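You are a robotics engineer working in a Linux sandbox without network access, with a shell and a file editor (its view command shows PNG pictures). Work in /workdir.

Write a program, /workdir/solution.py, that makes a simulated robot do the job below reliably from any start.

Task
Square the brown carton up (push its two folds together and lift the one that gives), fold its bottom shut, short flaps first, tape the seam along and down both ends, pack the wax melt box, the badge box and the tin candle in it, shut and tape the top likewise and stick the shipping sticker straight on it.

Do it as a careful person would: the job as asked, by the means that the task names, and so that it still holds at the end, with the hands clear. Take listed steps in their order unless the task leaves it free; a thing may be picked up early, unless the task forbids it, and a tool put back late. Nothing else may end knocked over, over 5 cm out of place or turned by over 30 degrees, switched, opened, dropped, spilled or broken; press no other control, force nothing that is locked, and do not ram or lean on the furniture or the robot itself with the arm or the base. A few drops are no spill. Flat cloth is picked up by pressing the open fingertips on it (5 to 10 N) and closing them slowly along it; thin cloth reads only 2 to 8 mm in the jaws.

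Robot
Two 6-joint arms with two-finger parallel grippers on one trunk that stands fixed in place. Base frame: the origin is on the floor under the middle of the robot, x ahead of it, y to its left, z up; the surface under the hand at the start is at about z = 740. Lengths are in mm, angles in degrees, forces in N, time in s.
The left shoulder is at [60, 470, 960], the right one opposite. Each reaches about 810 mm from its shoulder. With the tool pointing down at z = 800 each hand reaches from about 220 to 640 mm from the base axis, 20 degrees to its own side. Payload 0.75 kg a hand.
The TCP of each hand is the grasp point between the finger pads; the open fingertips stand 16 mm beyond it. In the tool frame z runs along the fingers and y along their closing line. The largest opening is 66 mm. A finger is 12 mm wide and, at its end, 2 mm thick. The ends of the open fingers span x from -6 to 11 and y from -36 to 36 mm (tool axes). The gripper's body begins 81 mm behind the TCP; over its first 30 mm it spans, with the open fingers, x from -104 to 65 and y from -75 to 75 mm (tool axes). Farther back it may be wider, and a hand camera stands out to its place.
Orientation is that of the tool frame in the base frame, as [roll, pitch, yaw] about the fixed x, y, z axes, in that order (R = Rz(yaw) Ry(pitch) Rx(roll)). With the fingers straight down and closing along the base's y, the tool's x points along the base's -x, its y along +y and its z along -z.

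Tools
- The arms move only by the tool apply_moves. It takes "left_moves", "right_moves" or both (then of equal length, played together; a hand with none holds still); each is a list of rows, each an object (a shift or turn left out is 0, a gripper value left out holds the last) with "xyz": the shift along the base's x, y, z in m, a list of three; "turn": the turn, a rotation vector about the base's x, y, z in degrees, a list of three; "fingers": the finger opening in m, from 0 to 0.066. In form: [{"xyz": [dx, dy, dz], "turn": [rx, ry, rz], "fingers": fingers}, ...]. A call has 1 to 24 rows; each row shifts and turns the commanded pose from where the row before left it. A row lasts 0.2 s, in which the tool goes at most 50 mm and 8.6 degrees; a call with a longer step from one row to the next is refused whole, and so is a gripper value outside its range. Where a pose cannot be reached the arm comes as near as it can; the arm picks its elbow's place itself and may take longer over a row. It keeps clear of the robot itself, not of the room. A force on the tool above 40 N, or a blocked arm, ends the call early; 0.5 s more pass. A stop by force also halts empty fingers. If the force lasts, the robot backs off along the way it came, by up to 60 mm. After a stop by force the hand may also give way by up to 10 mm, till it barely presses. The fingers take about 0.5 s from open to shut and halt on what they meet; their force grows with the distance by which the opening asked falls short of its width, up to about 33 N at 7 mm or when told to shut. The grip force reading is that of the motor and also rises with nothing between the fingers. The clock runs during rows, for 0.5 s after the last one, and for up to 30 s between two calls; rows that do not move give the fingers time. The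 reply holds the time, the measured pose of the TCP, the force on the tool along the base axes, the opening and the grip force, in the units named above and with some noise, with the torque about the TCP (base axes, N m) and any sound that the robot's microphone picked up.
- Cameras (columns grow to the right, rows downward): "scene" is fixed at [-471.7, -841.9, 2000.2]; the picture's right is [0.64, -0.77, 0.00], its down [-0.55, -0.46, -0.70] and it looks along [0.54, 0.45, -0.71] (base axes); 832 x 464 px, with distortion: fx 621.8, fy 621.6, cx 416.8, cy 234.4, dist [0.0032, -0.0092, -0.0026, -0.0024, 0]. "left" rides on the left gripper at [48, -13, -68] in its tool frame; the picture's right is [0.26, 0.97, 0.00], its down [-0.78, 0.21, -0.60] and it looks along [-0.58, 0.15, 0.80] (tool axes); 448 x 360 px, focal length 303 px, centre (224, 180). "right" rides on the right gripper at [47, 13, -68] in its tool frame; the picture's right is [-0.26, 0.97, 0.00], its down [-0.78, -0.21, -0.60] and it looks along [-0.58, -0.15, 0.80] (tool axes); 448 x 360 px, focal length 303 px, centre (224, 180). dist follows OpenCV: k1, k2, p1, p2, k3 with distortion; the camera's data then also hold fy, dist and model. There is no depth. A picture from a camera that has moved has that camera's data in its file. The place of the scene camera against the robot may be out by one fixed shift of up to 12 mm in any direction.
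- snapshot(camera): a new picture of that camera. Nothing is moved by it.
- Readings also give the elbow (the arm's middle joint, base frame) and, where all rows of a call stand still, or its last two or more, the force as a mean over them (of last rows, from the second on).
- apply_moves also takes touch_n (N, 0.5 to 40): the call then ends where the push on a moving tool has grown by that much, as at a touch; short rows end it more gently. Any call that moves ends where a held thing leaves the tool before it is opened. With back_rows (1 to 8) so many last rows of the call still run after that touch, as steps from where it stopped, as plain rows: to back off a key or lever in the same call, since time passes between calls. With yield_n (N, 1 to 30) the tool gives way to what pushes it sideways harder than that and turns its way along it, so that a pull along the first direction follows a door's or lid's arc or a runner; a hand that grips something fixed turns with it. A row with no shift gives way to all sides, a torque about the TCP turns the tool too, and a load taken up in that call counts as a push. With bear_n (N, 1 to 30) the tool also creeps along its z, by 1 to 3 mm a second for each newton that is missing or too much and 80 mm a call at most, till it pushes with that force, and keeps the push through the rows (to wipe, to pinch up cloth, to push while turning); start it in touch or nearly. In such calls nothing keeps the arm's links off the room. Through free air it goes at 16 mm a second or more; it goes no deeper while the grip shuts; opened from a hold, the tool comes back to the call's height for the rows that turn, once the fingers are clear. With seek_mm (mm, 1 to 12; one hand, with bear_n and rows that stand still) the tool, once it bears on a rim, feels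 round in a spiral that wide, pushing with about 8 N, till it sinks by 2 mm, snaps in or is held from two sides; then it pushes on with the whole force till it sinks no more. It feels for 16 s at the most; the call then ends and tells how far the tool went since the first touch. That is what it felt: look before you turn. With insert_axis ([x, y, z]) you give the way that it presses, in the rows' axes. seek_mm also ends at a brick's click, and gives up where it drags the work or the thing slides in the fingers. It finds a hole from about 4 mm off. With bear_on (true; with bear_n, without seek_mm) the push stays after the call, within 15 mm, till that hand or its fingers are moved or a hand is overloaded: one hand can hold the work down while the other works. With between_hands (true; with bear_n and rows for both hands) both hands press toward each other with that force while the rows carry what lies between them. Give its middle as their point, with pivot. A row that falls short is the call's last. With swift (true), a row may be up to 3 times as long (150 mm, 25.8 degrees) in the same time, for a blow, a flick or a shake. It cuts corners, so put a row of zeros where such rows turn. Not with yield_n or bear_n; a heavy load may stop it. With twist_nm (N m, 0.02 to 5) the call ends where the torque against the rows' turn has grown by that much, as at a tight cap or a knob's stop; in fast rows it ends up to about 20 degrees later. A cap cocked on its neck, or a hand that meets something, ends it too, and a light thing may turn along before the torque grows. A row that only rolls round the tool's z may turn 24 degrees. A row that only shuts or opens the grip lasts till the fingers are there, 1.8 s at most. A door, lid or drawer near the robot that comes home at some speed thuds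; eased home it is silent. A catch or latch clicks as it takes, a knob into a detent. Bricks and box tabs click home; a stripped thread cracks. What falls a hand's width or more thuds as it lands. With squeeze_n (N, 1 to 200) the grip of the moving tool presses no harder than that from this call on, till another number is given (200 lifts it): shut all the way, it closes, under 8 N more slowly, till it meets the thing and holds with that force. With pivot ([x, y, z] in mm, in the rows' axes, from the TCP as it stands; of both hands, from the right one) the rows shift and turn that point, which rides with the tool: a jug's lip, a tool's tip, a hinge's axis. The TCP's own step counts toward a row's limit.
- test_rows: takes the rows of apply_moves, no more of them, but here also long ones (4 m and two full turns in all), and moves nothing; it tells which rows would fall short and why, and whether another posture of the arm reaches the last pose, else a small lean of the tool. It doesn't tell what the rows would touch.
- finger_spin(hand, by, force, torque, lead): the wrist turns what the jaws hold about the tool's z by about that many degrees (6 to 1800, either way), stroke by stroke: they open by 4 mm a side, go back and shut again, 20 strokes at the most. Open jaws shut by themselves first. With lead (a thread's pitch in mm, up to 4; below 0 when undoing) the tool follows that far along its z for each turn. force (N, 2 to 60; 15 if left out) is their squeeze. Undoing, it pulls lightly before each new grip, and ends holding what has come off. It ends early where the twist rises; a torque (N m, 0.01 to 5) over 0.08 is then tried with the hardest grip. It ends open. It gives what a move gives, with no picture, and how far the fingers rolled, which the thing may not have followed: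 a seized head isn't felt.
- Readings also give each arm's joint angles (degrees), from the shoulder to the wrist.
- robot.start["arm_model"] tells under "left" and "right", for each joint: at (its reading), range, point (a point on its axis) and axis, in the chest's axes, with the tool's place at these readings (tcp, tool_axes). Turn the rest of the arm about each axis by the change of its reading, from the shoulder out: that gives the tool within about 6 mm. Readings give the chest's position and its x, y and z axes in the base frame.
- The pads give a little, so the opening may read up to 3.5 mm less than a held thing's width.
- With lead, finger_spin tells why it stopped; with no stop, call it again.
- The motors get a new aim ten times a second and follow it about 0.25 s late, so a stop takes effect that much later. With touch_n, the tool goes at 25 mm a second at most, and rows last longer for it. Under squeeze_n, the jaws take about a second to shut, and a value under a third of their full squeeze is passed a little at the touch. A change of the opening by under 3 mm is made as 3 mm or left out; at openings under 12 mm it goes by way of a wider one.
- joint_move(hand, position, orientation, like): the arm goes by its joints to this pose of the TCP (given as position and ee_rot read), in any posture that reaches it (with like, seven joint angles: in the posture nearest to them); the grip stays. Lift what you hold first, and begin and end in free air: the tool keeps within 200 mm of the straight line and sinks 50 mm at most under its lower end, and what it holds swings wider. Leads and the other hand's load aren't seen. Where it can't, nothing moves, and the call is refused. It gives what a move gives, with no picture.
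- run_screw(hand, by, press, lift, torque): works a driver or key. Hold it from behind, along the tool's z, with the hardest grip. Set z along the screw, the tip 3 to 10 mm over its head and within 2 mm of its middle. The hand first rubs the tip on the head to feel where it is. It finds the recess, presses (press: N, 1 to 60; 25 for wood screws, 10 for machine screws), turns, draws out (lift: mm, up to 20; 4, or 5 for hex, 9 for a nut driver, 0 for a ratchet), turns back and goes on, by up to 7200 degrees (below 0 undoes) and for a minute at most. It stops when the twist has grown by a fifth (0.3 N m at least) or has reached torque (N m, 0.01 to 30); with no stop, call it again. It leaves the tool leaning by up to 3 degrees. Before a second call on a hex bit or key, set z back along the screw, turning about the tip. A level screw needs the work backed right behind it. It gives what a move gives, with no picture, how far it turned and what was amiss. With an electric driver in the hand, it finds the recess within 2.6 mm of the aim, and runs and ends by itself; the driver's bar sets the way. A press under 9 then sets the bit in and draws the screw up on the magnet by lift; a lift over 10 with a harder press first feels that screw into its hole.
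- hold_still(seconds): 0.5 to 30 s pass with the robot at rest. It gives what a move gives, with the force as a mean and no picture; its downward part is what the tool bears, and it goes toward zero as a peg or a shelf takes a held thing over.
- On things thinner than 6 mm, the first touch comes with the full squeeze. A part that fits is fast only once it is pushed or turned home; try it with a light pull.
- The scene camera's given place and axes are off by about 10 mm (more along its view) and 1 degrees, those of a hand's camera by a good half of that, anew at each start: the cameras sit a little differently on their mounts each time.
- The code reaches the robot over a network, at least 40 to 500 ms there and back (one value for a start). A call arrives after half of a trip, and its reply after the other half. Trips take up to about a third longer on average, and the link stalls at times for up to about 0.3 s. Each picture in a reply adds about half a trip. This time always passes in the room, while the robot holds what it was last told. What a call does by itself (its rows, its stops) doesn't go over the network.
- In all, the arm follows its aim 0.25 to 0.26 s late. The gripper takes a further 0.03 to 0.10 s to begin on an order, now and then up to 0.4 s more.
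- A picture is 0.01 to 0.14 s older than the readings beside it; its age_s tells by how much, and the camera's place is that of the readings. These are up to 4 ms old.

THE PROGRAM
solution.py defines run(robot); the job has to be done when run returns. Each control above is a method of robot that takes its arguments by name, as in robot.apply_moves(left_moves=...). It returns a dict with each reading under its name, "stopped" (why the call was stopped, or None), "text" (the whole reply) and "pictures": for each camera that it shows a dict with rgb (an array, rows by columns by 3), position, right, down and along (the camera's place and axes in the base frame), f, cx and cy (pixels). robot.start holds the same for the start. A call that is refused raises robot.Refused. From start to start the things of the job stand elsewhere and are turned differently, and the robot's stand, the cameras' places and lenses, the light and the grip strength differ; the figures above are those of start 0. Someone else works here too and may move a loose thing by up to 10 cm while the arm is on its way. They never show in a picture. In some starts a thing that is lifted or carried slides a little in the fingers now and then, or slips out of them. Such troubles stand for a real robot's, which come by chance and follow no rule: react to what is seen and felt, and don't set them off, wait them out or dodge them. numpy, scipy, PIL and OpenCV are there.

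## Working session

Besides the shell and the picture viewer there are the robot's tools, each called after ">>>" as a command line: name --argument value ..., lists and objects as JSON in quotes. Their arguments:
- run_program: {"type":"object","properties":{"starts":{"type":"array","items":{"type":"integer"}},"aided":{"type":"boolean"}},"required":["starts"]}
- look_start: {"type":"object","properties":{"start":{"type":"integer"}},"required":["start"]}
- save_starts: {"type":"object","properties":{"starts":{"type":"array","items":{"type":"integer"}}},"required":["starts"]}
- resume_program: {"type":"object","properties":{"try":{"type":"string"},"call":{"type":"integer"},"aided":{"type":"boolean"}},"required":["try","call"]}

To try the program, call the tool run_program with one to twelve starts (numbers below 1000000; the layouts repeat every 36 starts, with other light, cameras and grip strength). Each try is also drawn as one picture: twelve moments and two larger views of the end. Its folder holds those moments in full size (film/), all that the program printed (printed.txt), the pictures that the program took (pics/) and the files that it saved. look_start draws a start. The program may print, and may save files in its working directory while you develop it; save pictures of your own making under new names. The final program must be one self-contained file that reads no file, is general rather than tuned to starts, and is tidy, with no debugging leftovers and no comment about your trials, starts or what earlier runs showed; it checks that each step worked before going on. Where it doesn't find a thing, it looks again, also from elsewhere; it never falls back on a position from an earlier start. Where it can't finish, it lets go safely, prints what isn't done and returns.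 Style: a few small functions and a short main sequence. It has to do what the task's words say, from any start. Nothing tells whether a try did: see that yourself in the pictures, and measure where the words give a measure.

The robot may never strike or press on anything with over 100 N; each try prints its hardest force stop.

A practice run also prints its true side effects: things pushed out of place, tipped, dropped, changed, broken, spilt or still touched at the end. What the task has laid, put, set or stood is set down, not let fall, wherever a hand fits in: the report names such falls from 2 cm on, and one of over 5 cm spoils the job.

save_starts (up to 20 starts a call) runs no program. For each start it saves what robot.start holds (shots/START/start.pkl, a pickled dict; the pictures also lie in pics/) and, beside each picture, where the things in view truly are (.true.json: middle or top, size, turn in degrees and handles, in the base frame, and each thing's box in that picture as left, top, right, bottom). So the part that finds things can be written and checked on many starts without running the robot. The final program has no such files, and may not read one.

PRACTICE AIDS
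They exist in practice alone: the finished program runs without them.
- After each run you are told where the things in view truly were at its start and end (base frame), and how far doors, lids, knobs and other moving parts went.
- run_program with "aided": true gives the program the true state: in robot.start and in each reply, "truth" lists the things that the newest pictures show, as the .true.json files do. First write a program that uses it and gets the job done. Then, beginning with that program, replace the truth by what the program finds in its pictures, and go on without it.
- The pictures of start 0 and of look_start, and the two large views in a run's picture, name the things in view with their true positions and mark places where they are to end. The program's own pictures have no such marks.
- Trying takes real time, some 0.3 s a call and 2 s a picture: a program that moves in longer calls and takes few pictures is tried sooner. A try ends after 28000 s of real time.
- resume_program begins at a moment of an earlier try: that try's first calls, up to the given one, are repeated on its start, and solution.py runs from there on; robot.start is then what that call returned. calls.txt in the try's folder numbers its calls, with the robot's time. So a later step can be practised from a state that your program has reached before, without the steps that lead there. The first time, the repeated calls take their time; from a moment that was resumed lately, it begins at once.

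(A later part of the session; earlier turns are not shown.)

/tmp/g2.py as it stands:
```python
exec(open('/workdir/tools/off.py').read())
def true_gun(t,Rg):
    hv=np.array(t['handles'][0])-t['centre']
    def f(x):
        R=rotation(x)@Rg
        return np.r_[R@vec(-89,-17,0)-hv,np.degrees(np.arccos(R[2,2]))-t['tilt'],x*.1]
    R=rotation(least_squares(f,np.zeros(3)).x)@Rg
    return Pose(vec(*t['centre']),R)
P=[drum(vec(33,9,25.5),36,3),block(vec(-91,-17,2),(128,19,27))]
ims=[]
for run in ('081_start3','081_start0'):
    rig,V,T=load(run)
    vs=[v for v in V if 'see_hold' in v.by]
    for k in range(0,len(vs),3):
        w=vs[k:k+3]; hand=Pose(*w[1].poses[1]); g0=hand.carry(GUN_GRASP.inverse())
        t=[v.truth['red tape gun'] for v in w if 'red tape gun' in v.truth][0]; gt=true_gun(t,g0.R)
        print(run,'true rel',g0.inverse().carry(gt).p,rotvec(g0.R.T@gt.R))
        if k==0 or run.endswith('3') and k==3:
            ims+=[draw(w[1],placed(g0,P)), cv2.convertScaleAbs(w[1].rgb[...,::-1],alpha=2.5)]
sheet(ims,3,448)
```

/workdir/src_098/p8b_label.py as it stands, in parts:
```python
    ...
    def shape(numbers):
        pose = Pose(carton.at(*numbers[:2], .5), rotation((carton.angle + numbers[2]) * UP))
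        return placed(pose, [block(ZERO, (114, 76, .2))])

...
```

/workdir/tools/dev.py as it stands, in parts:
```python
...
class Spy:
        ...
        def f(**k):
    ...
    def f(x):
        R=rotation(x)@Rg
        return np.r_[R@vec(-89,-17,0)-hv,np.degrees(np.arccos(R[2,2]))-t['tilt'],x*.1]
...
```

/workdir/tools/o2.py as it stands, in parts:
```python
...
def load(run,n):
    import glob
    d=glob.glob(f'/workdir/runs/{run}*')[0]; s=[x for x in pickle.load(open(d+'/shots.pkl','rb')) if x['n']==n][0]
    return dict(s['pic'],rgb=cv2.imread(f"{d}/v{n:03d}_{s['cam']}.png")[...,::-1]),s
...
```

```bash
cd /workdir && for s in 28 33 29 2 7; do echo "=========== $s"; sed -n '/==== drop 0/,$p' runs/101_start$s/log.txt | grep -E '====|TROUBLE|find_gun|tip_gun|turn_gun_over' | cut -c1-170 | head -60; done
```

```text
=========== 28
==== drop 0 at 7 call 75
==== recovered in 20 calls, real 209
==== drop 1 at 12 call 108
  ## [121] find_gun tape gun 430.7 -473.2 136.5 6.5 3.4 | true ([430.0, -475.0, 789.0], 135.0, 90)
[129] tip_gun r 483.1 -554.8 772.1 e -1.6 -2.3 -2.5 F 0 0 -2 P 0 0 0  op 33.6 q -34 44 96 54 71 -35
  ## [148] find_gun tape gun 386.5 -532.8 157.4 1.5 1.6 | true ([387.0, -533.0, 767.0], 158.0, 176)
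  ## [169] find_gun tape gun 380.7 -657.4 -175.0 7.6 | true ([382.0, -657.0, 767.0], -176.0, 175)
[178] turn_gun_over r 319.7 -677.7 756.5 e 4.2 -1.5 3.1 F -4 2 8 P 0 0 0  op 22.0 q -45 17 133 26 24 -74
==== recovered in 76 calls, real 433
==== drop 2 at 7 call 200
==== recovered in 20 calls, real 500
==== drop 3 at 9 call 237
==== recovered in 20 calls, real 582
=========== 33
==== drop 0 at 8 call 74
==== recovered in 20 calls, real 202
==== drop 1 at 12 call 107
  ## [120] find_gun tape gun 448.7 -445.2 140.1 7.1 3.5 | true ([448.0, -447.0, 789.0], 139.0, 90)
[128] tip_gun r 506.6 -520.2 771.9 e -0.8 0.8 -2.8 F -1 0 -1 P 0 0 0  op 32.2 q -28 46 93 53 70 -34
  ## [147] find_gun tape gun 389.0 -479.7 152.9 1.1 2.0 | true ([389.0, -482.0, 767.0], 154.0, 176)
  ## [168] find_gun tape gun 381.7 -656.3 -174.7 1.9 1.9 | true ([383.0, -653.0, 767.0], -177.0, 175)
[177] turn_gun_over r 320.4 -680.3 760.5 e 4.9 -4.1 7.1 F -7 5 25 P 0 0 0  op 21.9 q -45 17 134 26 22 -78
==== recovered in 76 calls, real 437
==== drop 2 at 9 call 200
==== recovered in 21 calls, real 515
==== drop 3 at 11 call 238
  ## [251] find_gun tape gun 400.4 -538.7 126.9 6.4 3.7 | true ([398.0, -540.0, 789.0], 126.0, 90)
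[259] tip_gun r 472.6 -608.0 775.5 e -1.2 -0.2 -1.5 F -5 1 -1 P 0 0 0  op 33.6 q -4 58 63 -31 99 55
==== recovered in 48 calls, real 660
=========== 29
==== drop 0 at 7 call 71
==== recovered in 20 calls, real 187
==== drop 1 at 11 call 108
  ## [121] find_gun tape gun 386.7 -526.7 122.3 6.9 4.2 | true ([386.0, -527.0, 789.0], 122.0, 90)
[129] tip_gun r 455.6 -598.9 775.5 e 1.3 2.4 -1.6 F -5 1 -1 P 0 0 0  op 33.8 q -4 56 66 -28 100 58
==== recovered in 48 calls, real 338
==== drop 2 at 12 call 173
  ## [186] find_gun tape gun 463.6 -497.3 133.6 6.6 3.6 | true ([464.0, -497.0, 789.0], 133.0, 90)
[194] tip_gun r 513.3 -581.0 771.9 e -0.2 -1.7 -2.7 F -1 0 -1 P 0 0 0  op 33.8 q -34 48 87 53 73 -31
  ## [213] find_gun tape gun 414.3 -560.7 155.7 1.7 1.4 | true ([414.0, -561.0, 768.0], 156.0, 174)
  ## [234] find_gun tape gun 383.5 -657.1 -175.0 1.9 2.2 | true ([386.0, -653.0, 767.0], -176.0, 175)
[243] turn_gun_over r 316.6 -679.3 755.7 e 1.1 -3.1 2.3 F -4 2 9 P 0 0 0  op 21.8 q -45 17 134 26 23 -76
==== recovered in 76 calls, real 595
==== drop 3 at 7 call 265
==== recovered in 20 calls, real 665
=========== 2
==== drop 0 at 10 call 72
  ## [88] find_gun tape gun NOT FOUND 1.5 1.3 | true ([372.0, -434.0, 827.0], 33.0, 90)
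  ## TROUBLE the tape gun has fallen and cannot be made out
  ## TROUBLE the tape gun is nowhere to be seen
  ## [175] find_gun tape gun NOT FOUND 2.2 1.6 | true ([372.0, -434.0, 827.0], 33.0, 90)
  ## TROUBLE the tape gun has fallen and cannot be made out
  ## TROUBLE a move was stopped: out of reach
  ## TROUBLE a move was stopped: out of reach
  ## TROUBLE a move was stopped: stopped in row 2 (right hand): the force on the tool passed its limit at 40 N (the readings are from after the stop); the commanded pose 
  ## TROUBLE the tape gun is nowhere to be seen
  ## [275] find_gun tape gun 200.2 -305.5 95.9 4.4 1.8 | true ([347.0, -443.0, 817.0], 32.0, 90)
  ## TROUBLE the tape gun has been moved
  ## [312] find_gun tape gun NOT FOUND 2.7 2.1 | true ([347.0, -443.0, 817.0], 32.0, 90)
  ## TROUBLE the tape gun has fallen and cannot be made out
  ## [338] find_gun tape gun NOT FOUND 2.9 2.0 | true ([347.0, -443.0, 817.0], 32.0, 90)
  ## TROUBLE the tape gun has fallen and cannot be made out
  ## [352] find_gun tape gun NOT FOUND 1.6 1.4 | true ([347.0, -443.0, 817.0], 32.0, 90)
  ## TROUBLE the tape gun has fallen and cannot be made out
  ## TROUBLE the tape gun is nowhere to be seen
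  ## TROUBLE the tape gun is nowhere to be seen
==== FAILED the tape gun is nowhere to be seen
=========== 7
==== drop 0 at 9 call 74
==== recovered in 21 calls, real 201
==== drop 1 at 10 call 112
  ## [125] find_gun tape gun 395.3 -542.7 154.5 6.6 3.8 | true ([395.0, -543.0, 789.0], 154.0, 90)
[133] tip_gun r 470.5 -601.9 771.6 e -0.5 -0.4 -3.0 F -3 2 -3 P 0 0 0  op 32.2 q -36 54 75 38 89 -36
  ## [152] find_gun tape gun 364.0 -630.1 -167.3 1.7 1.4 | true ([364.0, -629.0, 767.0], -168.0, 176)
  ## [173] find_gun tape gun 377.7 -657.9 -175.7 1.6 1.5 | true ([379.0, -657.0, 767.0], -177.0, 176)
[182] turn_gun_over r 323.0 -677.9 761.5 e 7.5 -1.7 8.1 F -8 6 30 P 0 0 0  op 21.9 q -45 18 133 27 22 -75
==== recovered in 76 calls, real 438
==== drop 2 at 8 call 205
==== recovered in 20 calls, real 514
==== drop 3 at 10 call 242
  ## [255] find_gun tape gun 358.1 -536.5 135.6 6.7 4.7 | true ([357.0, -538.0, 789.0], 134.0, 90)
[263] tip_gun r 408.8 -619.8 773.7 e -1.8 -2.9 -0.9 F -1 2 -2 P 0 0 0  op 33.8 q -47 42 101 46 75 -40
  ## [282] find_gun tape gun NOT FOUND 1.8 1.8 | true ([324.0, -575.0, 788.0], 148.0, 143)
  ## TROUBLE the tape gun has fallen and cannot be made out
  ## [296] find_gun tape gun NOT FOUND 2.1 2.2 | true ([324.0, -575.0, 788.0], 148.0, 143)
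  ## TROUBLE the tape gun has fallen and cannot be made out
  ## TROUBLE a move was stopped: out of reach
  ## TROUBLE a move was stopped: out of reach
  ## [310] find_gun tape gun NOT FOUND 2.0 2.2 | true ([324.0, -575.0, 788.0], 148.0, 143)
  ## TROUBLE the tape gun has fallen and cannot be made out
  ## TROUBLE a move was stopped: out of reach
  ## TROUBLE a move was stopped: out of reach
  ## [324] find_gun tape gun NOT FOUND 1.9 1.8 | true ([324.0, -575.0, 788.0], 148.0, 143)
  ## TROUBLE the tape gun has fallen and cannot be made out
  ## TROUBLE a move was stopped: out of reach
  ## TROUBLE a move was stopped: out of reach
  ## [338] find_gun tape gun 326.5 -567.2 148.4 2.4 2.1 | true ([324.0, -575.0, 788.0], 148.0, 143)
  ## [359] find_gun tape gun 398.1 -658.2 -175.2 1.8 2.1 | true ([399.0, -658.0, 767.0], -176.0, 176)
[368] turn_gun_over r 322.2 -680.1 761.9 e 6.7 -3.9 8.5 F -8 8 29 P 0 0 0  op 21.9 q -45 18 132 27 23 -75
==== recovered in 132 calls, real 898
```

```bash
cd /workdir && grep -n -B6 -A4 'passed its limit' runs/101_start28/log.txt | cut -c1-230 | head -40; echo ======; grep -n -B12 -A4 'passed its limit' runs/101_start2/log.txt | cut -c1-230 | head -50; echo =====; sed -n '/\[296\] find_gun/,/\[310\] find_gun/p' runs/101_start7/log.txt | cut -c1-230 | head -40
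```

```text
121-[158] release_gun r 465.2 -665.0 863.8 e -1.1 -2.0 0.8 F 0 0 -1 P 0 0 0  op 45.8 q -26 25 90 0 66 -32
122-[159] leave r 356.8 -403.8 1030.2 e -3.2 -3.8 0.2 F 0 0 -2 P 0 0 0  op 65.8 q 13 -10 103 0 87 6
123-[160] jump r 373 -559 1018 q -9 11 85 -10 109 4
124-  ## [162] look_at tape gun 381.2 -656.6 -174.7 2.1 1.6 | true ([381.0, -652.0, 767.0], -176.0, 176)
125-[163] jump r 407 -518 1034 q -3 18 73 -9 117 25
126-[165] jump r 303 -588 1029 q -27 -11 105 2 94 -2
127:      ! stopped (right hand): the force on the tool passed its limit at 40 N (the readings are from after the stop); the commanded pose is now the measured one
128-[167] jump r 313 -707 1027 q -62 15 85 35 111 24
129-  ## [169] find_gun tape gun 380.7 -657.4 -175.0 7.6 | true ([382.0, -657.0, 767.0], -176.0, 175)
130-[170] jump r 361 -399 1030 q 13 -9 102 0 88 7
131-[171] enter r 487.5 -667.7 881.5 e -4.2 -3.0 -1.5 F -4 2 -1 P 0 0 0  op 65.8 q -25 27 82 0 72 -30
======
126-      ! right hand out of reach, approached as far as the arm can: row 1 (row 1: joint 6 at its end (1 is at the shoulder); short by 10.0 mm and 1.0 degrees)
127-  ## TROUBLE a move was stopped: out of reach
128-[179] strive r 357.1 -407.5 1027.7 e -0.0 -0.0 -0.0 F -3 1 -2 P 0 0 0  op 65.5 q -1 -24 123 22 66 175
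129-[180] jump r 295 -391 1019 q 5 -26 123 17 80 140
130-  ## [182] look_at tape gun NOT FOUND 2.1 1.3 | true ([372.0, -434.0, 827.0], 33.0, 90)
131-[183] jump r 329 -571 1039 q -36 -10 106 23 96 153
132-  ## [185] look_at tape gun 194.5 -245.9 86.9 1.8 1.7 | true ([372.0, -434.0, 827.0], 33.0, 90)
133-[186] jump r 262 -311 1019 q 9 -29 132 39 74 113
134-  ## [188] look_at tape gun 375.9 -474.3 86.3 1.7 1.8 | true ([372.0, -434.0, 827.0], 33.0, 90)
135-[189] jump r 358 -401 1031 q 23 -5 100 -13 94 -61
136-[190] enter r 390.8 -527.1 879.4 e 1.2 1.2 0.4 F 1 0 2 P 0 0 0  op 65.5 q 0 5 118 -17 62 -76
137-  ## [192] grasp_gun tape gun NOT FOUND 0.2 2.3 | true ([369.0, -436.0, 826.0], 33.0, 90)
138:      ! stopped in row 2 (right hand): the force on the tool passed its limit at 40 N (the readings are from after the stop); the commanded pose is now the measured one
139:  ## TROUBLE a move was stopped: stopped in row 2 (right hand): the force on the tool passed its limit at 40 N (the readings are from after the stop); the commanded pose is now the measured one
140-[193] grasp_gun r 386.9 -528.7 807.3 e -0.0 -0.0 -0.0 F 0 0 -3 P 0 0 0  op 45.6 q 0 14 123 -20 49 -72
141-[194] strive l 339.3 219.5 1029.1 e -0.7 -0.5 -0.9 F -1 1 0 P 0 0 0  op 65.9 q 58 1 97 151 -87 87
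142-[195] strive l 339.6 219.7 1029.2 e -0.4 -0.3 -0.8 F 0 1 0 P 0 0 0  op 65.9 q 58 1 97 151 -87 87
143-[196] strive r 388.8 -527.2 810.0 e 1.6 1.6 1.8 F 0 1 -1 P 0 0 0  op 65.5 q 0 14 122 -19 50 -72
=====
  ## [296] find_gun tape gun NOT FOUND 2.1 2.2 | true ([324.0, -575.0, 788.0], 148.0, 143)
  ## TROUBLE the tape gun has fallen and cannot be made out
[297] strive l 338.2 220.6 1028.6 e -1.8 0.6 -1.4 F -1 2 0 P 0 0 0  op 66.0 q 63 -6 109 139 -72 82
[298] strive l 338.1 220.5 1028.6 e -1.9 0.5 -1.4 F -2 2 0 P 0 0 0  op 66.0 q 63 -6 109 139 -72 82
      ! right hand out of reach, approached as far as the arm can: row 3 (row 3: joint 6 at its end (1 is at the shoulder); short by 21.0 mm and 2.0 degrees)
  ## TROUBLE a move was stopped: out of reach
[299] strive r 291.8 -628.0 1033.7 e -0.0 -0.0 -0.0 F 2 -1 2 P 0 0 0  op 65.8 q -44 -29 123 13 68 175
      ! right hand out of reach, approached as far as the arm can: row 1 (row 1: joint 6 at its end (1 is at the shoulder); short by 23.0 mm and 2.0 degrees)
  ## TROUBLE a move was stopped: out of reach
[300] strive r 291.3 -626.6 1033.8 e -0.0 -0.0 -0.0 F 1 -2 1 P 0 0 0  op 65.8 q -44 -29 123 13 68 176
[301] jump r 344 -480 1023 q 7 -32 128 -14 60 153
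  ## [303] look_at tape gun 327.0 -572.0 147.4 1.9 1.7 | true ([324.0, -575.0, 788.0], 148.0, 143)
[304] jump r 327 -429 1034 q 26 -32 127 -24 68 162
[306] jump r 282 -524 1030 q -25 -54 142 13 55 123
[308] jump r 280 -677 1033 q -58 -25 122 21 67 159
  ## [310] find_gun tape gun NOT FOUND 2.0 2.2 | true ([324.0, -575.0, 788.0], 148.0, 143)
```

```bash
cd /workdir && sed -n 80,170p src/p5_job.py; sed -n 140,302p src/p4_things.py; cat src/p9_main.py
```

```text
        return gap(cKDTree(cloud(solids)), slabs)

    def clear_place(self, places, sweep):
        """The first of the places where there is room for what sweep(place) takes up."""
        return choose(places, lambda place: self.room(sweep(place)), 14)

    def look_at(self, thing):
        """Looks from above and, since glare may hide its colour there, from aside."""
        rig, place = self.rig, thing.pose.p
        arm = rig.left if place[1] > -100 else rig.right
        x, y, _ = place + (arm.home - place) * min(1, 130 / norm((arm.home - place)[:2]))
        eyes = vec(min(x, 430), y, 1110), vec(370, place[1] + np.copysign(250, y - place[1]), 1110)
        return any(thing.locate(look(rig, arm, eye, place) + [rig.view()]) for eye in eyes)

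    def find(self, thing):
        """Looks for a thing where it was last seen, then all over the table, and once more if it has moved."""
        before = thing.pose
        tries = (thing.locate(look_over_table(self.rig, x)) for x in (340, 270, 400))
        if not (before and self.look_at(thing) or any(tries)):
            raise Trouble(f"the {thing.name} is nowhere to be seen")
        if not before or norm(thing.pose.p - before.p) > 40:
            self.look_at(thing)

    def expect(self, *outcomes):
        """Tells what the carton will be like if the coming moves work."""
        self.guesses = [*outcomes, self.carton]

    def see_carton(self):
        """The carton as it is now; it is looked at again if the hands have been at it."""
        rig = self.rig
        for eye_x in (340, 260, 420) if self.guesses else ():
            target = self.guesses[0].pose.p
            self.views = [view for arm in rig.arms for view in look(rig, arm, vec(eye_x, arm.home[1] + 40 * arm.side, 1130), target)]
            self.views.append(rig.view())
            carton, quality = fit_carton(self.views, self.guesses)
            if quality < .6:
                x, y, _ = spot(self.views, ("card",), carton.pose.p[2] - TABLE, 150)
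                shifted = [guess.put((x, y, guess.angle + turn)) for guess in self.guesses for turn in (0, -40, 40, 90)]
                carton, quality = fit_carton(self.views, shifted)
            if quality >= .6:
                self.carton, self.guesses = carton, []
                break
        if self.guesses:
            raise Trouble("the carton is not in a state that is recognised")
        return self.carton

    def check_carton(self, views):
        self.expect()
        carton, quality = place_carton(views, self.carton)
        if quality < .35 or not carton.is_at(self.carton[:3], 14, 7):
            raise Trouble("the carton has been moved")

    def approach(self, paths, outcome):
        """Takes the hands to the start of their paths and makes sure that the carton has stayed meanwhile."""
        self.expect()
        self.rig.enter(paths)
        self.check_carton([self.rig.view(arm) for arm in (None, *paths)])
        self.expect(outcome)

    def repeat(self, step, *args, tries=4):
        """Runs a step, which looks first and tells if all is as it should be already, until it does tell so."""
        trouble = "repeated tries did not work"
        for _ in range(tries + 1):
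            try:
                if step(self, *args):
                    return
            except (Trouble, ValueError, cv2.error, self.rig.robot.Refused) as error:
                trouble = error
                self.rig.back_off(*self.rig.arms)
        raise Trouble(trouble)


def find_everything(job):
    views = survey(job.rig)
    for thing in (*job.goods, job.gun, job.feeder):
        if not thing.locate(views):
            job.find(thing)
    job.gun_place = job.gun.pose
    for x in (270, 400, None):
        job.carton, quality = find_flat_carton(views)
        if quality > .6:
            return True
        views = x and look_over_table(job.rig, x)
    raise Trouble("the carton is nowhere to be seen")


def spot(views, colours, height, size):
    """The place over the table where most views show the colours; a sticker must also have dark around it."""
    def score(colours):
        return cv2.GaussianBlur(votes(views, colours, height) ** 2, (0, 0), size / 12, borderType=cv2.BORDER_CONSTANT)

    total = score(colours) * (score(("dark",)) if "white" in colours else 1)
    return TABLE_GRID[np.unravel_index(np.argmax(total), total.shape)]


def table_edges(views):
    """The x of the table's front edge and the y of its left one, as far as the grid goes."""
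    seen, x, y = votes(views, ("table",), 0) > .4, TABLE_GRID[:, 0, 0], TABLE_GRID[0, :, 1]
    return x[np.argmax(seen[:, y > -100].mean(1) > .25)], y[::-1][np.argmax(seen[x > 300].mean(0)[::-1] > .25)]


class Stance(NamedTuple):
    """A way for a thing to rest on the table, with the parts of it that then show the colours."""
    rest: Pose
    parts: list
    colours: tuple


class Thing:
    """A rigid thing on the table. The first of its stances is the proper one; it may fall into the others."""

    def __init__(self, name, colours, size, period=180, shown=None, solids=None, sure=.35, also=(), fallen=()):
        self.name, self.size, self.period, self.sure = name, vec(*size), period, sure
        self.own_colours, self.colours = colours, colours + also
        self.solids = solids or [block(ZERO, size)]
        self.stances = [Stance(Pose(size[2] / 2 * UP, np.eye(3)), shown or self.solids, self.colours), *fallen]
        self.pose = None

    @property
    def stance(self):
        return max(self.stances, key=lambda stance: stance.rest.R[2] @ self.pose.R[2])

    def lying(self, x, y, angle):
        return on_table(x, y, angle, self.size[2] / 2)

    def locate(self, views, stances=None):
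        """Fits the thing where it was last seen and, if that is doubtful, anywhere; tells whether it was found."""
        stances = stances or self.stances

        def fit_from(guesses, stance):
            numbers, quality = best_fit(lambda n: placed(on_table(*n).carry(stance.rest), stance.parts), guesses,
                                        (30, 30, 30), views, stance.colours)
            return on_table(*numbers).carry(stance.rest), quality

        def fits():
            if self.pose:
                yield fit_from([(*self.pose.p[:2], bearing(self.pose.R[:, 0]))], self.stance)
            for stance in stances:
                mark = placed(stance.rest, stance.parts)[0]
                centre = spot(views, self.own_colours, mark[:, 2].max() - 5, self.size[1])
                angles = np.arange(self.period // 30) * 30 - self.period / 2
                yield fit_from([(*(centre - rotation(a * UP) @ mark.mean(0))[:2], a) for a in angles], stance)

        pose, quality = choose(fits(), lambda result: result[1], .75 if len(stances) > 1 else max(.6, self.sure + .1))
        if quality > self.sure:
            self.pose = pose
        return quality > self.sure


BOARD = 3.5
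HALF_LENGTH, HALF_WIDTH = 106.75, 76.75  # from the carton's middle to its flaps' hinges
LONG_HINGE, SHORT_HINGE, FLAP = 51, 47, 75


class Carton(NamedTuple):
    """The carton's state. Its flap angles are those of the upper end, counted inwards from upright."""
    x: float
    y: float
    angle: float
    skew: float = 90
    right: float = 0
    far: float = 0
    left: float = 0
    near: float = 0
    stance: str = "lying"  # then "inverted", then "upright"

    @property
    def u(self):
        """Along the seam, towards the 'far' short flap."""
        return heading(self.angle)

    @property
    def w(self):
        """Across the seam, towards the 'left' long flap."""
        return heading(self.angle + 90)

    @property
    def pose(self):
        lying = self.stance == "lying"
        height = {"lying": 75 * sind(self.skew) + BOARD, "inverted": LONG_HINGE + FLAP,
                  "upright": LONG_HINGE + BOARD / 2}[self.stance]
        return Pose(vec(self.x, self.y, TABLE + height), rotation(self.angle * UP) @ rotation(90 * lying * X))

    def at(self, along, across, height):
        """A point given from the middle of the shut top, or of the table under the lying carton."""
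        level = TABLE if self.stance == "lying" else self.pose.p[2] + LONG_HINGE + BOARD / 2
        return vec(self.x, self.y, level + height) + along * self.u + across * self.w

    def parts(self):
        slant = 75 * heading(self.skew)
        corners = [-105 * X - slant, 105 * X - slant, 105 * X + slant, -105 * X + slant]
        parts = []
        for k, upper in enumerate((self.right, self.far, self.left, self.near)):
            a, side = corners[k], corners[(k + 1) % 4] - corners[k]
            along, hinge = unit(side), (LONG_HINGE, SHORT_HINGE)[k % 2]
            out = np.cross(along, UP)
            parts.append(slab(a - hinge * UP, side, 2 * hinge * UP, BOARD * out))
            for end, fold in ((UP, upper), (-UP, 90 * (self.stance == "upright"))):
                face = out * cosd(fold) + end * sind(fold)
                root = a + 3 * along + hinge * end + BOARD / 2 * (out - face)
                parts.append(slab(root, side - 6 * along, FLAP * (end * cosd(fold) - out * sind(fold)), BOARD * face))
        return placed(self.pose, parts)

    def put(self, place):
        return self._replace(x=place[0], y=place[1], angle=place[2])

    def squared(self, skew=88):
        """The lying carton with its floor where it is and another skew."""
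        x, y, _ = self.at(75 * (cosd(skew) - cosd(self.skew)), 0, 0)
        return self._replace(x=x, y=y, skew=skew)

    def is_at(self, place, distance=10, turn=5):
        return np.hypot(self.x - place[0], self.y - place[1]) < distance and abs(wrap(self.angle - place[2])) < turn


def fit_carton(views, guesses):
    """The state that lies best on the pictures, starting from each guess, and how well it lies."""
    def refine(carton, reaches):
        free = [carton.stance != "lying" and fold < (80, 60)[k % 2] for k, fold in enumerate(carton[4:8])]
        doubt = (25, 25, 15, 2 if carton.skew < 8 else 15, *np.where(free, 20, .01))
        numbers, quality = fit(lambda n: Carton(*n, carton.stance).parts(), carton[:8], doubt, views,
                               CARD, reaches)
        return Carton(*numbers, carton.stance), quality

    fits = [refine(refine(guess, (30, 20, 12))[0], (7, 4, 2.5)) for guess in guesses]
    return max(fits, key=lambda result: result[1] + .04 * (result is fits[0]))


def place_carton(views, carton):
    """The same for a carton that can only have been shifted, a little or far."""
    place, quality = max((fit(lambda n: carton.put(n).parts(), carton[:3], (25, 25, 15), views, CARD, reaches)
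                          for reaches in ((7, 4, 2.5), (30, 20, 12, 7, 4, 2.5))), key=lambda result: result[1])
    return carton.put(place), quality


def find_flat_carton(views):
    """Its outline gives its place; the slots between the upper layer's flaps tell which fold is which."""
    x, y, _ = spot(views, ("card",), 5, 250)
    carton, quality = fit_carton(views, [Carton(x, y, angle, 2) for angle in range(-180, 0, 30)])

    def slot_light(candidate):
        across = np.r_[-115:-55:6, 60:120:6]
        lines = np.array([[candidate.at(along, b, 9) for b in across] for along in range(-36, -23)])
        lights = np.array([sample(layer(view, "light"), view.project(lines)).mean(1) for view in views])
        return (lights.min(1) - np.median(lights, axis=1)).sum()

    return min(carton, carton._replace(angle=wrap(carton.angle + 180)), key=slot_light), quality


# ---------------------------------------------------------------- the job

def clear_the_bench(job):
    job.repeat(slide_gun, GUN_PARKING)
    for good in sorted(job.goods, key=lambda good: norm(good.pose.p - job.rig.left.shoulder)):
        job.repeat(park, good)


def pack_all(job):
    for good in job.goods:
        job.repeat(pack, good)


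STEPS = {"finding the things": lambda job: job.repeat(find_everything, tries=1),
         "clearing the bench": clear_the_bench,
         "squaring the carton up": lambda job: job.repeat(square_up),
         "standing it bottom up": lambda job: job.repeat(stand_on_end),
         "folding the bottom shut": lambda job: job.repeat(shut_flaps, STANDING_PLACES),
         "taping the bottom": lambda job: job.repeat(tape, tries=9),
         "turning the carton over": lambda job: job.repeat(turn_over),
         "opening the top out": lambda job: job.repeat(open_out),
         "packing the goods": pack_all,
         "folding the top shut": lambda job: job.repeat(shut_flaps, PACKING_PLACES),
         "taping the top": lambda job: job.repeat(tape, tries=9),
         "sticking the sticker on": lambda job: job.repeat(label),
         "putting the tape gun back": lambda job: job.repeat(slide_gun, job.gun_place, tries=9)}


def run(robot):
    job, names = Job(robot), list(STEPS)
    for k, name in enumerate(names):
        try:
            STEPS[name](job)
        except Trouble as trouble:
            print(f"Stopped, as {trouble}. Not done: {', '.join(names[k:])}.")
            return
    print("The carton is packed, taped and labelled.")
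```

```bash
cd /workdir && sed -n 160,170p runs/101_start28/calls.txt | cut -c1-300; ls runs/101_start28/ | grep -E 'v1(5|6|7)'; python3 - <<'E'
import cv2,numpy as np
d='runs/101_start28/'
import glob
fs=[f for f in sorted(glob.glob(d+'v1[67]*.png')) if 161<=int(f.split('/v')[1][:3])<=169]
print(fs)
ims=[cv2.imread(f) for f in fs]
sc=[i for i in ims if i.shape[1]>500][-1]
h=[cv2.resize(i,(416,334)) for i in ims if i.shape[1]<500]
while len(h)<4: h.append(h[0]*0)
top=np.hstack(h[:4]); sc=cv2.resize(sc,(1664,928))
cv2.imwrite('view/a.png',np.vstack([top,sc]))
E
```

```text
160 245.2 s joint_move
161 245.2 s snapshot
162 245.3 s snapshot
163 248.9 s joint_move
164 249.0 s snapshot
165 250.5 s joint_move
166 250.5 s snapshot
167 252.2 s joint_move
168 252.3 s snapshot
169 252.4 s snapshot
170 255.1 s joint_move
v151_right.png
v152_scene.png
v161_right.png
v162_scene.png
v164_right.png
v166_right.png
v168_right.png
v169_scene.png
v172_right.png
v173_scene.png
['runs/101_start28/v161_right.png', 'runs/101_start28/v162_scene.png', 'runs/101_start28/v164_right.png', 'runs/101_start28/v166_right.png', 'runs/101_start28/v168_right.png', 'runs/101_start28/v169_scene.png']
```

View /workdir/view/a.png

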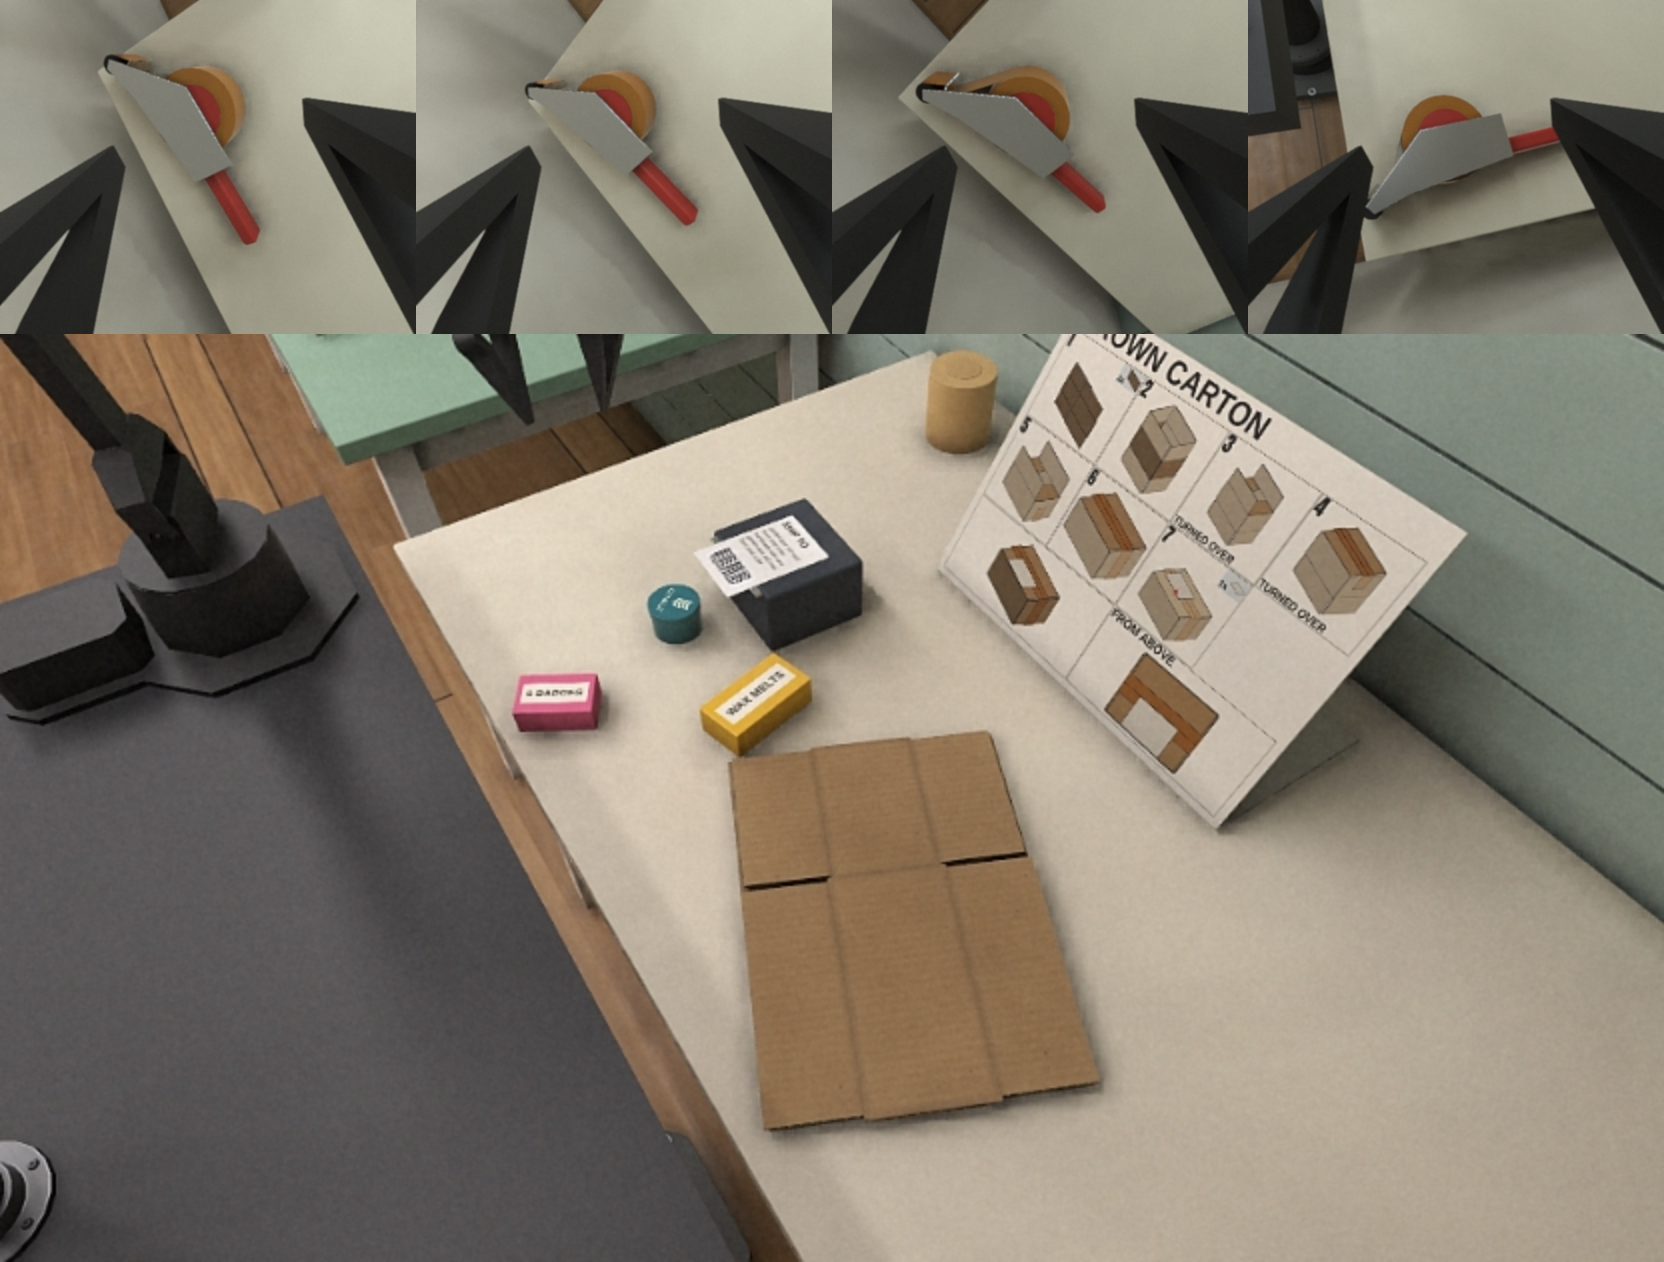

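```bash
cd /workdir && python3 - <<'E'
import cv2,numpy as np,glob
d='runs/101_start2/'
fs=[f for f in sorted(glob.glob(d+'v*.png')) if 73<=int(f.split('/v')[1][:3])<=89]
print(fs)
ims=[cv2.imread(f) for f in fs]
h=[i for i in ims if i.shape[1]<500][:6]
while len(h)<6: h.append(h[0]*0)
sc=[i for i in ims if i.shape[1]>500][-1]
out=np.vstack([np.hstack(h[:3]),np.hstack(h[3:6]),cv2.resize(sc[200:464,300:832],(1344,667))])
cv2.imwrite('view/a.png',out)
E
sed -n '/==== drop 0/,$p' runs/101_start2/log.txt | head -20 | cut -c1-170
```

```text
['runs/101_start2/v074_right.png', 'runs/101_start2/v075_scene.png', 'runs/101_start2/v077_right.png', 'runs/101_start2/v078_scene.png', 'runs/101_start2/v080_right.png', 'runs/101_start2/v081_scene.png', 'runs/101_start2/v083_right.png', 'runs/101_start2/v085_right.png', 'runs/101_start2/v087_right.png', 'runs/101_start2/v088_scene.png']
==== drop 0 at 10 call 72
[73] jump r 392 -555 1013 q -21 -12 112 13 71 75
  ## [75] look_at tape gun 383.8 -432.7 17.2 5.4 5.5 | true ([372.0, -434.0, 827.0], 33.0, 90)
[76] jump r 368 -413 1013 q -4 -12 113 24 78 69
  ## [78] look_at tape gun NOT FOUND 3.4 4.6 | true ([372.0, -434.0, 827.0], 33.0, 90)
[79] jump r 371 -244 1033 q 37 16 72 -1 107 93
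  ## [81] look_at tape gun NOT FOUND 2.9 3.1 | true ([372.0, -434.0, 827.0], 33.0, 90)
[82] jump r 322 -306 1033 q 32 -1 94 0 100 65
[84] jump r 302 -452 1026 q -14 -17 116 22 94 16
[86] jump r 348 -572 1032 q -44 10 99 40 114 24
  ## [88] find_gun tape gun NOT FOUND 1.5 1.3 | true ([372.0, -434.0, 827.0], 33.0, 90)
  ## TROUBLE the tape gun has fallen and cannot be made out
[89] strive l 339.6 220.5 1027.0 e -0.4 0.5 -3.0 F -1 3 -1 P 0 0 0  op 65.9 q 63 -7 112 140 -72 82
[90] strive l 339.7 220.5 1027.2 e -0.3 0.5 -2.8 F -1 3 -1 P 0 0 0  op 65.9 q 63 -7 112 139 -72 82
[91] strive r 358.1 -400.7 1030.2 e -1.9 -0.7 0.2 F 2 -2 0 P 0 0 0  op 65.5 q -19 -4 118 52 94 37
[92] strive r 358.2 -400.6 1030.2 e -1.8 -0.6 0.2 F 2 -1 0 P 0 0 0  op 65.5 q -19 -4 118 52 93 37
[93] jump r 364 -412 1007 q -3 -5 107 22 89 53
  ## [95] look_at tape gun NOT FOUND 3.6 3.0 | true ([372.0, -434.0, 827.0], 33.0, 90)
[96] jump r 371 -243 1034 q 37 16 72 -1 107 93
  ## [98] look_at tape gun NOT FOUND 2.6 3.1 | true ([372.0, -434.0, 827.0], 33.0, 90)
```

View /workdir/view/a.png

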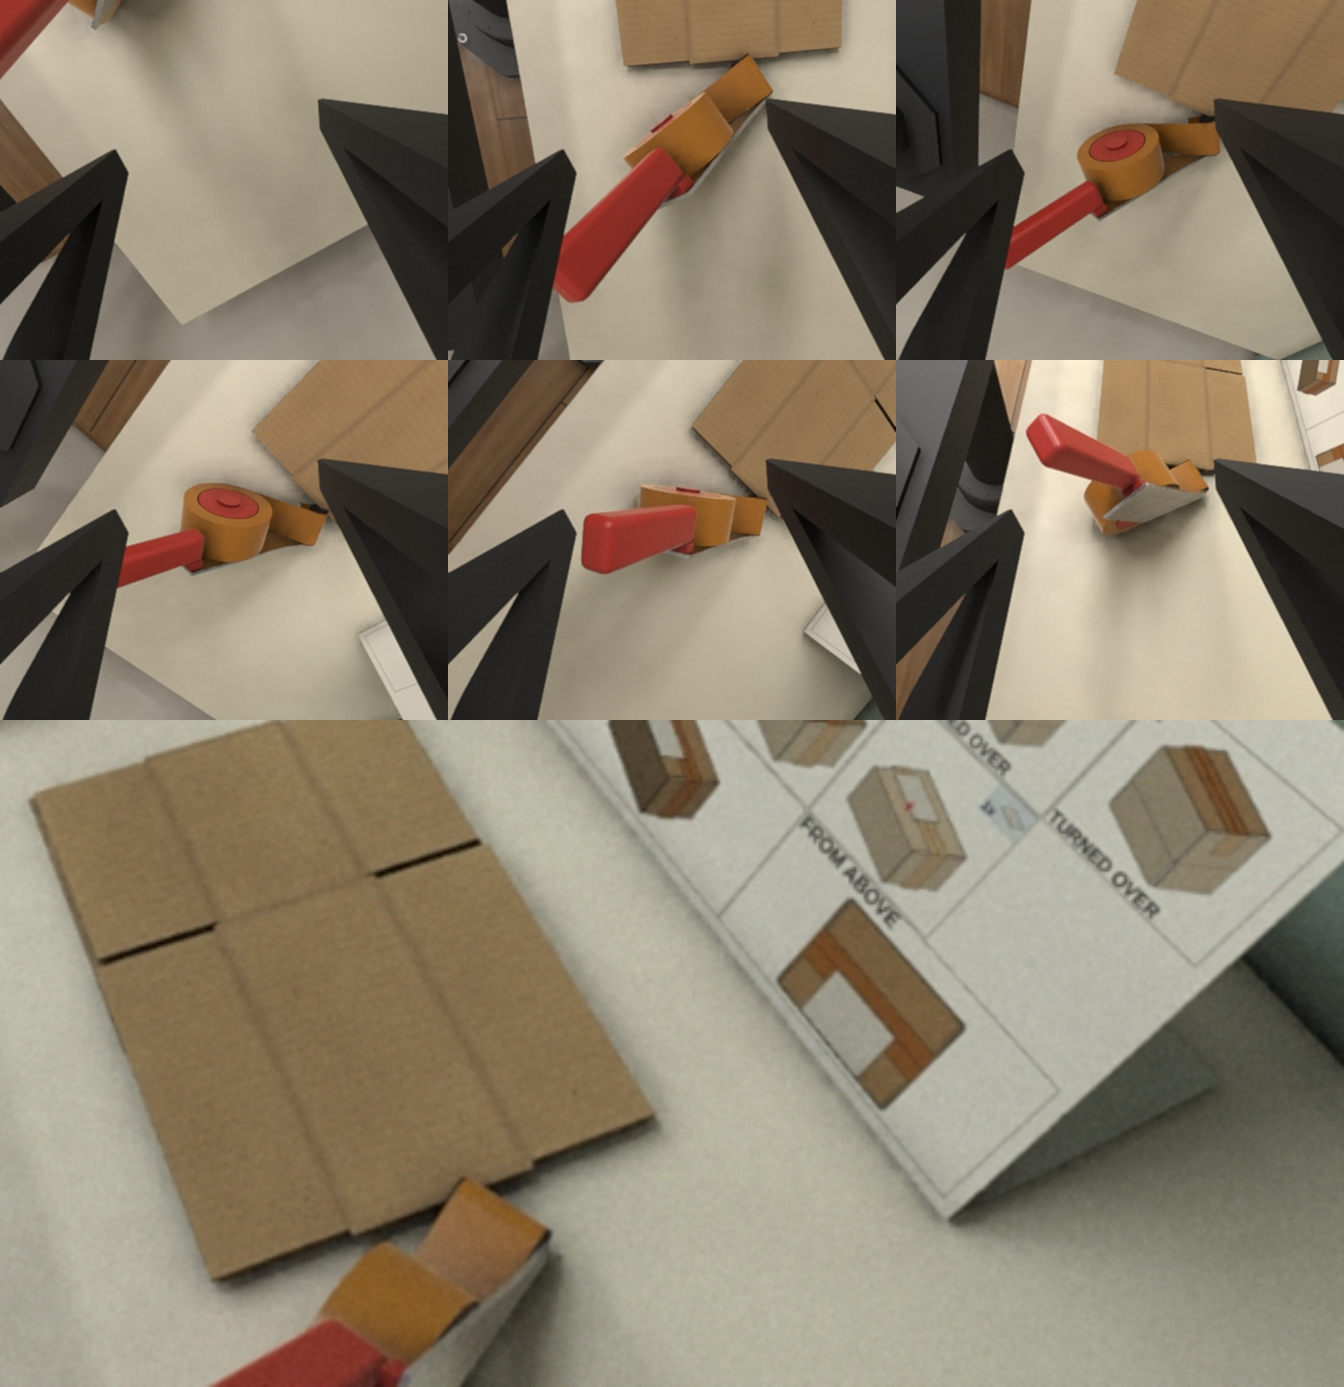

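```bash
cd /workdir && cat tools/g2.py | head -60; python3 - <<'E'
import pickle,numpy as np
S=pickle.load(open('runs/101_start2/shots.pkl','rb'))['shots']
last=None
for s in S:
    t=s['truth'].get('red tape gun')
    if t and t['centre']!=last:
        last=t['centre']; h=np.array(t['handles'][0])-t['centre']
        print(s['n'],t['centre'],t['yaw'],t['tilt'],h,'elev %.1f'%np.degrees(np.arctan2(h[2],np.hypot(*h[:2]))))
E
```

```text
exec(open('/workdir/tools/off.py').read())
from multiprocessing import Pool

RED=('red','pink'); ALL=RED+('tape','card','yellow')
g=Thing('g',('red',),(306,125,58),360,[GUN_HUB,GUN_HANDLE],also=('pink',)); ST={'ly':g.stances[0],'fl':WRONG_FACE,'up':NOSE_UP,'dn':NOSE_DOWN}
def stance(t):
    if t['tilt']<20: return 'ly'
    if t['tilt']>160: return 'fl'
    return 'up' if t['handles'][0][2]-t['centre'][2]>-21 else 'dn'
def work(run):
    out=[]
    rig,V,T=load(run); D=pickle.load(open(glob.glob(f'/workdir/runs/{run}*')[0]+'/shots.pkl','rb'))
    for a,m in zip(rig.arms,D.get('fingers') or [None]*2): a.finger_mask=None if m is None else np.float32(np.unpackbits(m).reshape(360,448))
    G=[];g=[]
    for v in V:
        g.append(v)
        if v.arm is None: G.append(g); g=[]
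    seen=set()
    for g in G:
        t=None
        for v in g: t=v.truth.get('red tape gun') or t
        if not t or t['centre'][2]>800 or len(g)>5 or any(k in g[-1].by for k in('see_hold','carton','approach','carry','lay_st')): continue
        s=stance(t); key=(s,len(g),tuple(np.round(g[0].camera.p/80)),tuple(np.round(np.array(t['centre'])/50)))
        if key in seen or sum(k[0]==s for k in seen)>=(2 if s=='ly' else 5): continue
        seen.add(key); h=np.array(t['handles'][0])-t['centre']; a=bearing(-h)+{'ly':-11,'fl':11}.get(s,0); line=f"{run} {g[0].n} n={len(g)} {g[-1].by[:9]:9s} true {s}"
        for k,(rest,parts,cols) in ST.items():
            mark=placed(rest,parts)[0]; centre=spot(g,('red',),mark[:,2].max()-5,125); t0=time.time()
            n,q=best_fit(lambda n:placed(on_table(*n).carry(rest),parts),[(*(centre-rotation(b*UP)@mark.mean(0))[:2],b) for b in range(-180,180,30)],(30,30,30),g,cols)
            line+=f" | {k} {q:.2f} ({norm(n[:2]-t['centre'][:2]):3.0f},{wrap(n[2]-a):4.0f})"
        out.append(line)
    return out
with Pool(6) as p:
    for o in p.imap(work,sys.argv[1:]): print('\n'.join(o))
5 [484.0, -495.0, 769.0] 18.0 0 [-83. -46.   0.] elev 0.0
54 [412.0, -641.0, 769.0] 5.0 0 [-92. -25.   0.] elev 0.0
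74 [372.0, -434.0, 827.0] 33.0 90 [-41. -27.  81.] elev 58.8
191 [369.0, -436.0, 826.0] 33.0 90 [-45. -29.  79.] elev 55.9
203 [347.0, -443.0, 817.0] 32.0 90 [-65. -41.  56.] elev 36.1
```

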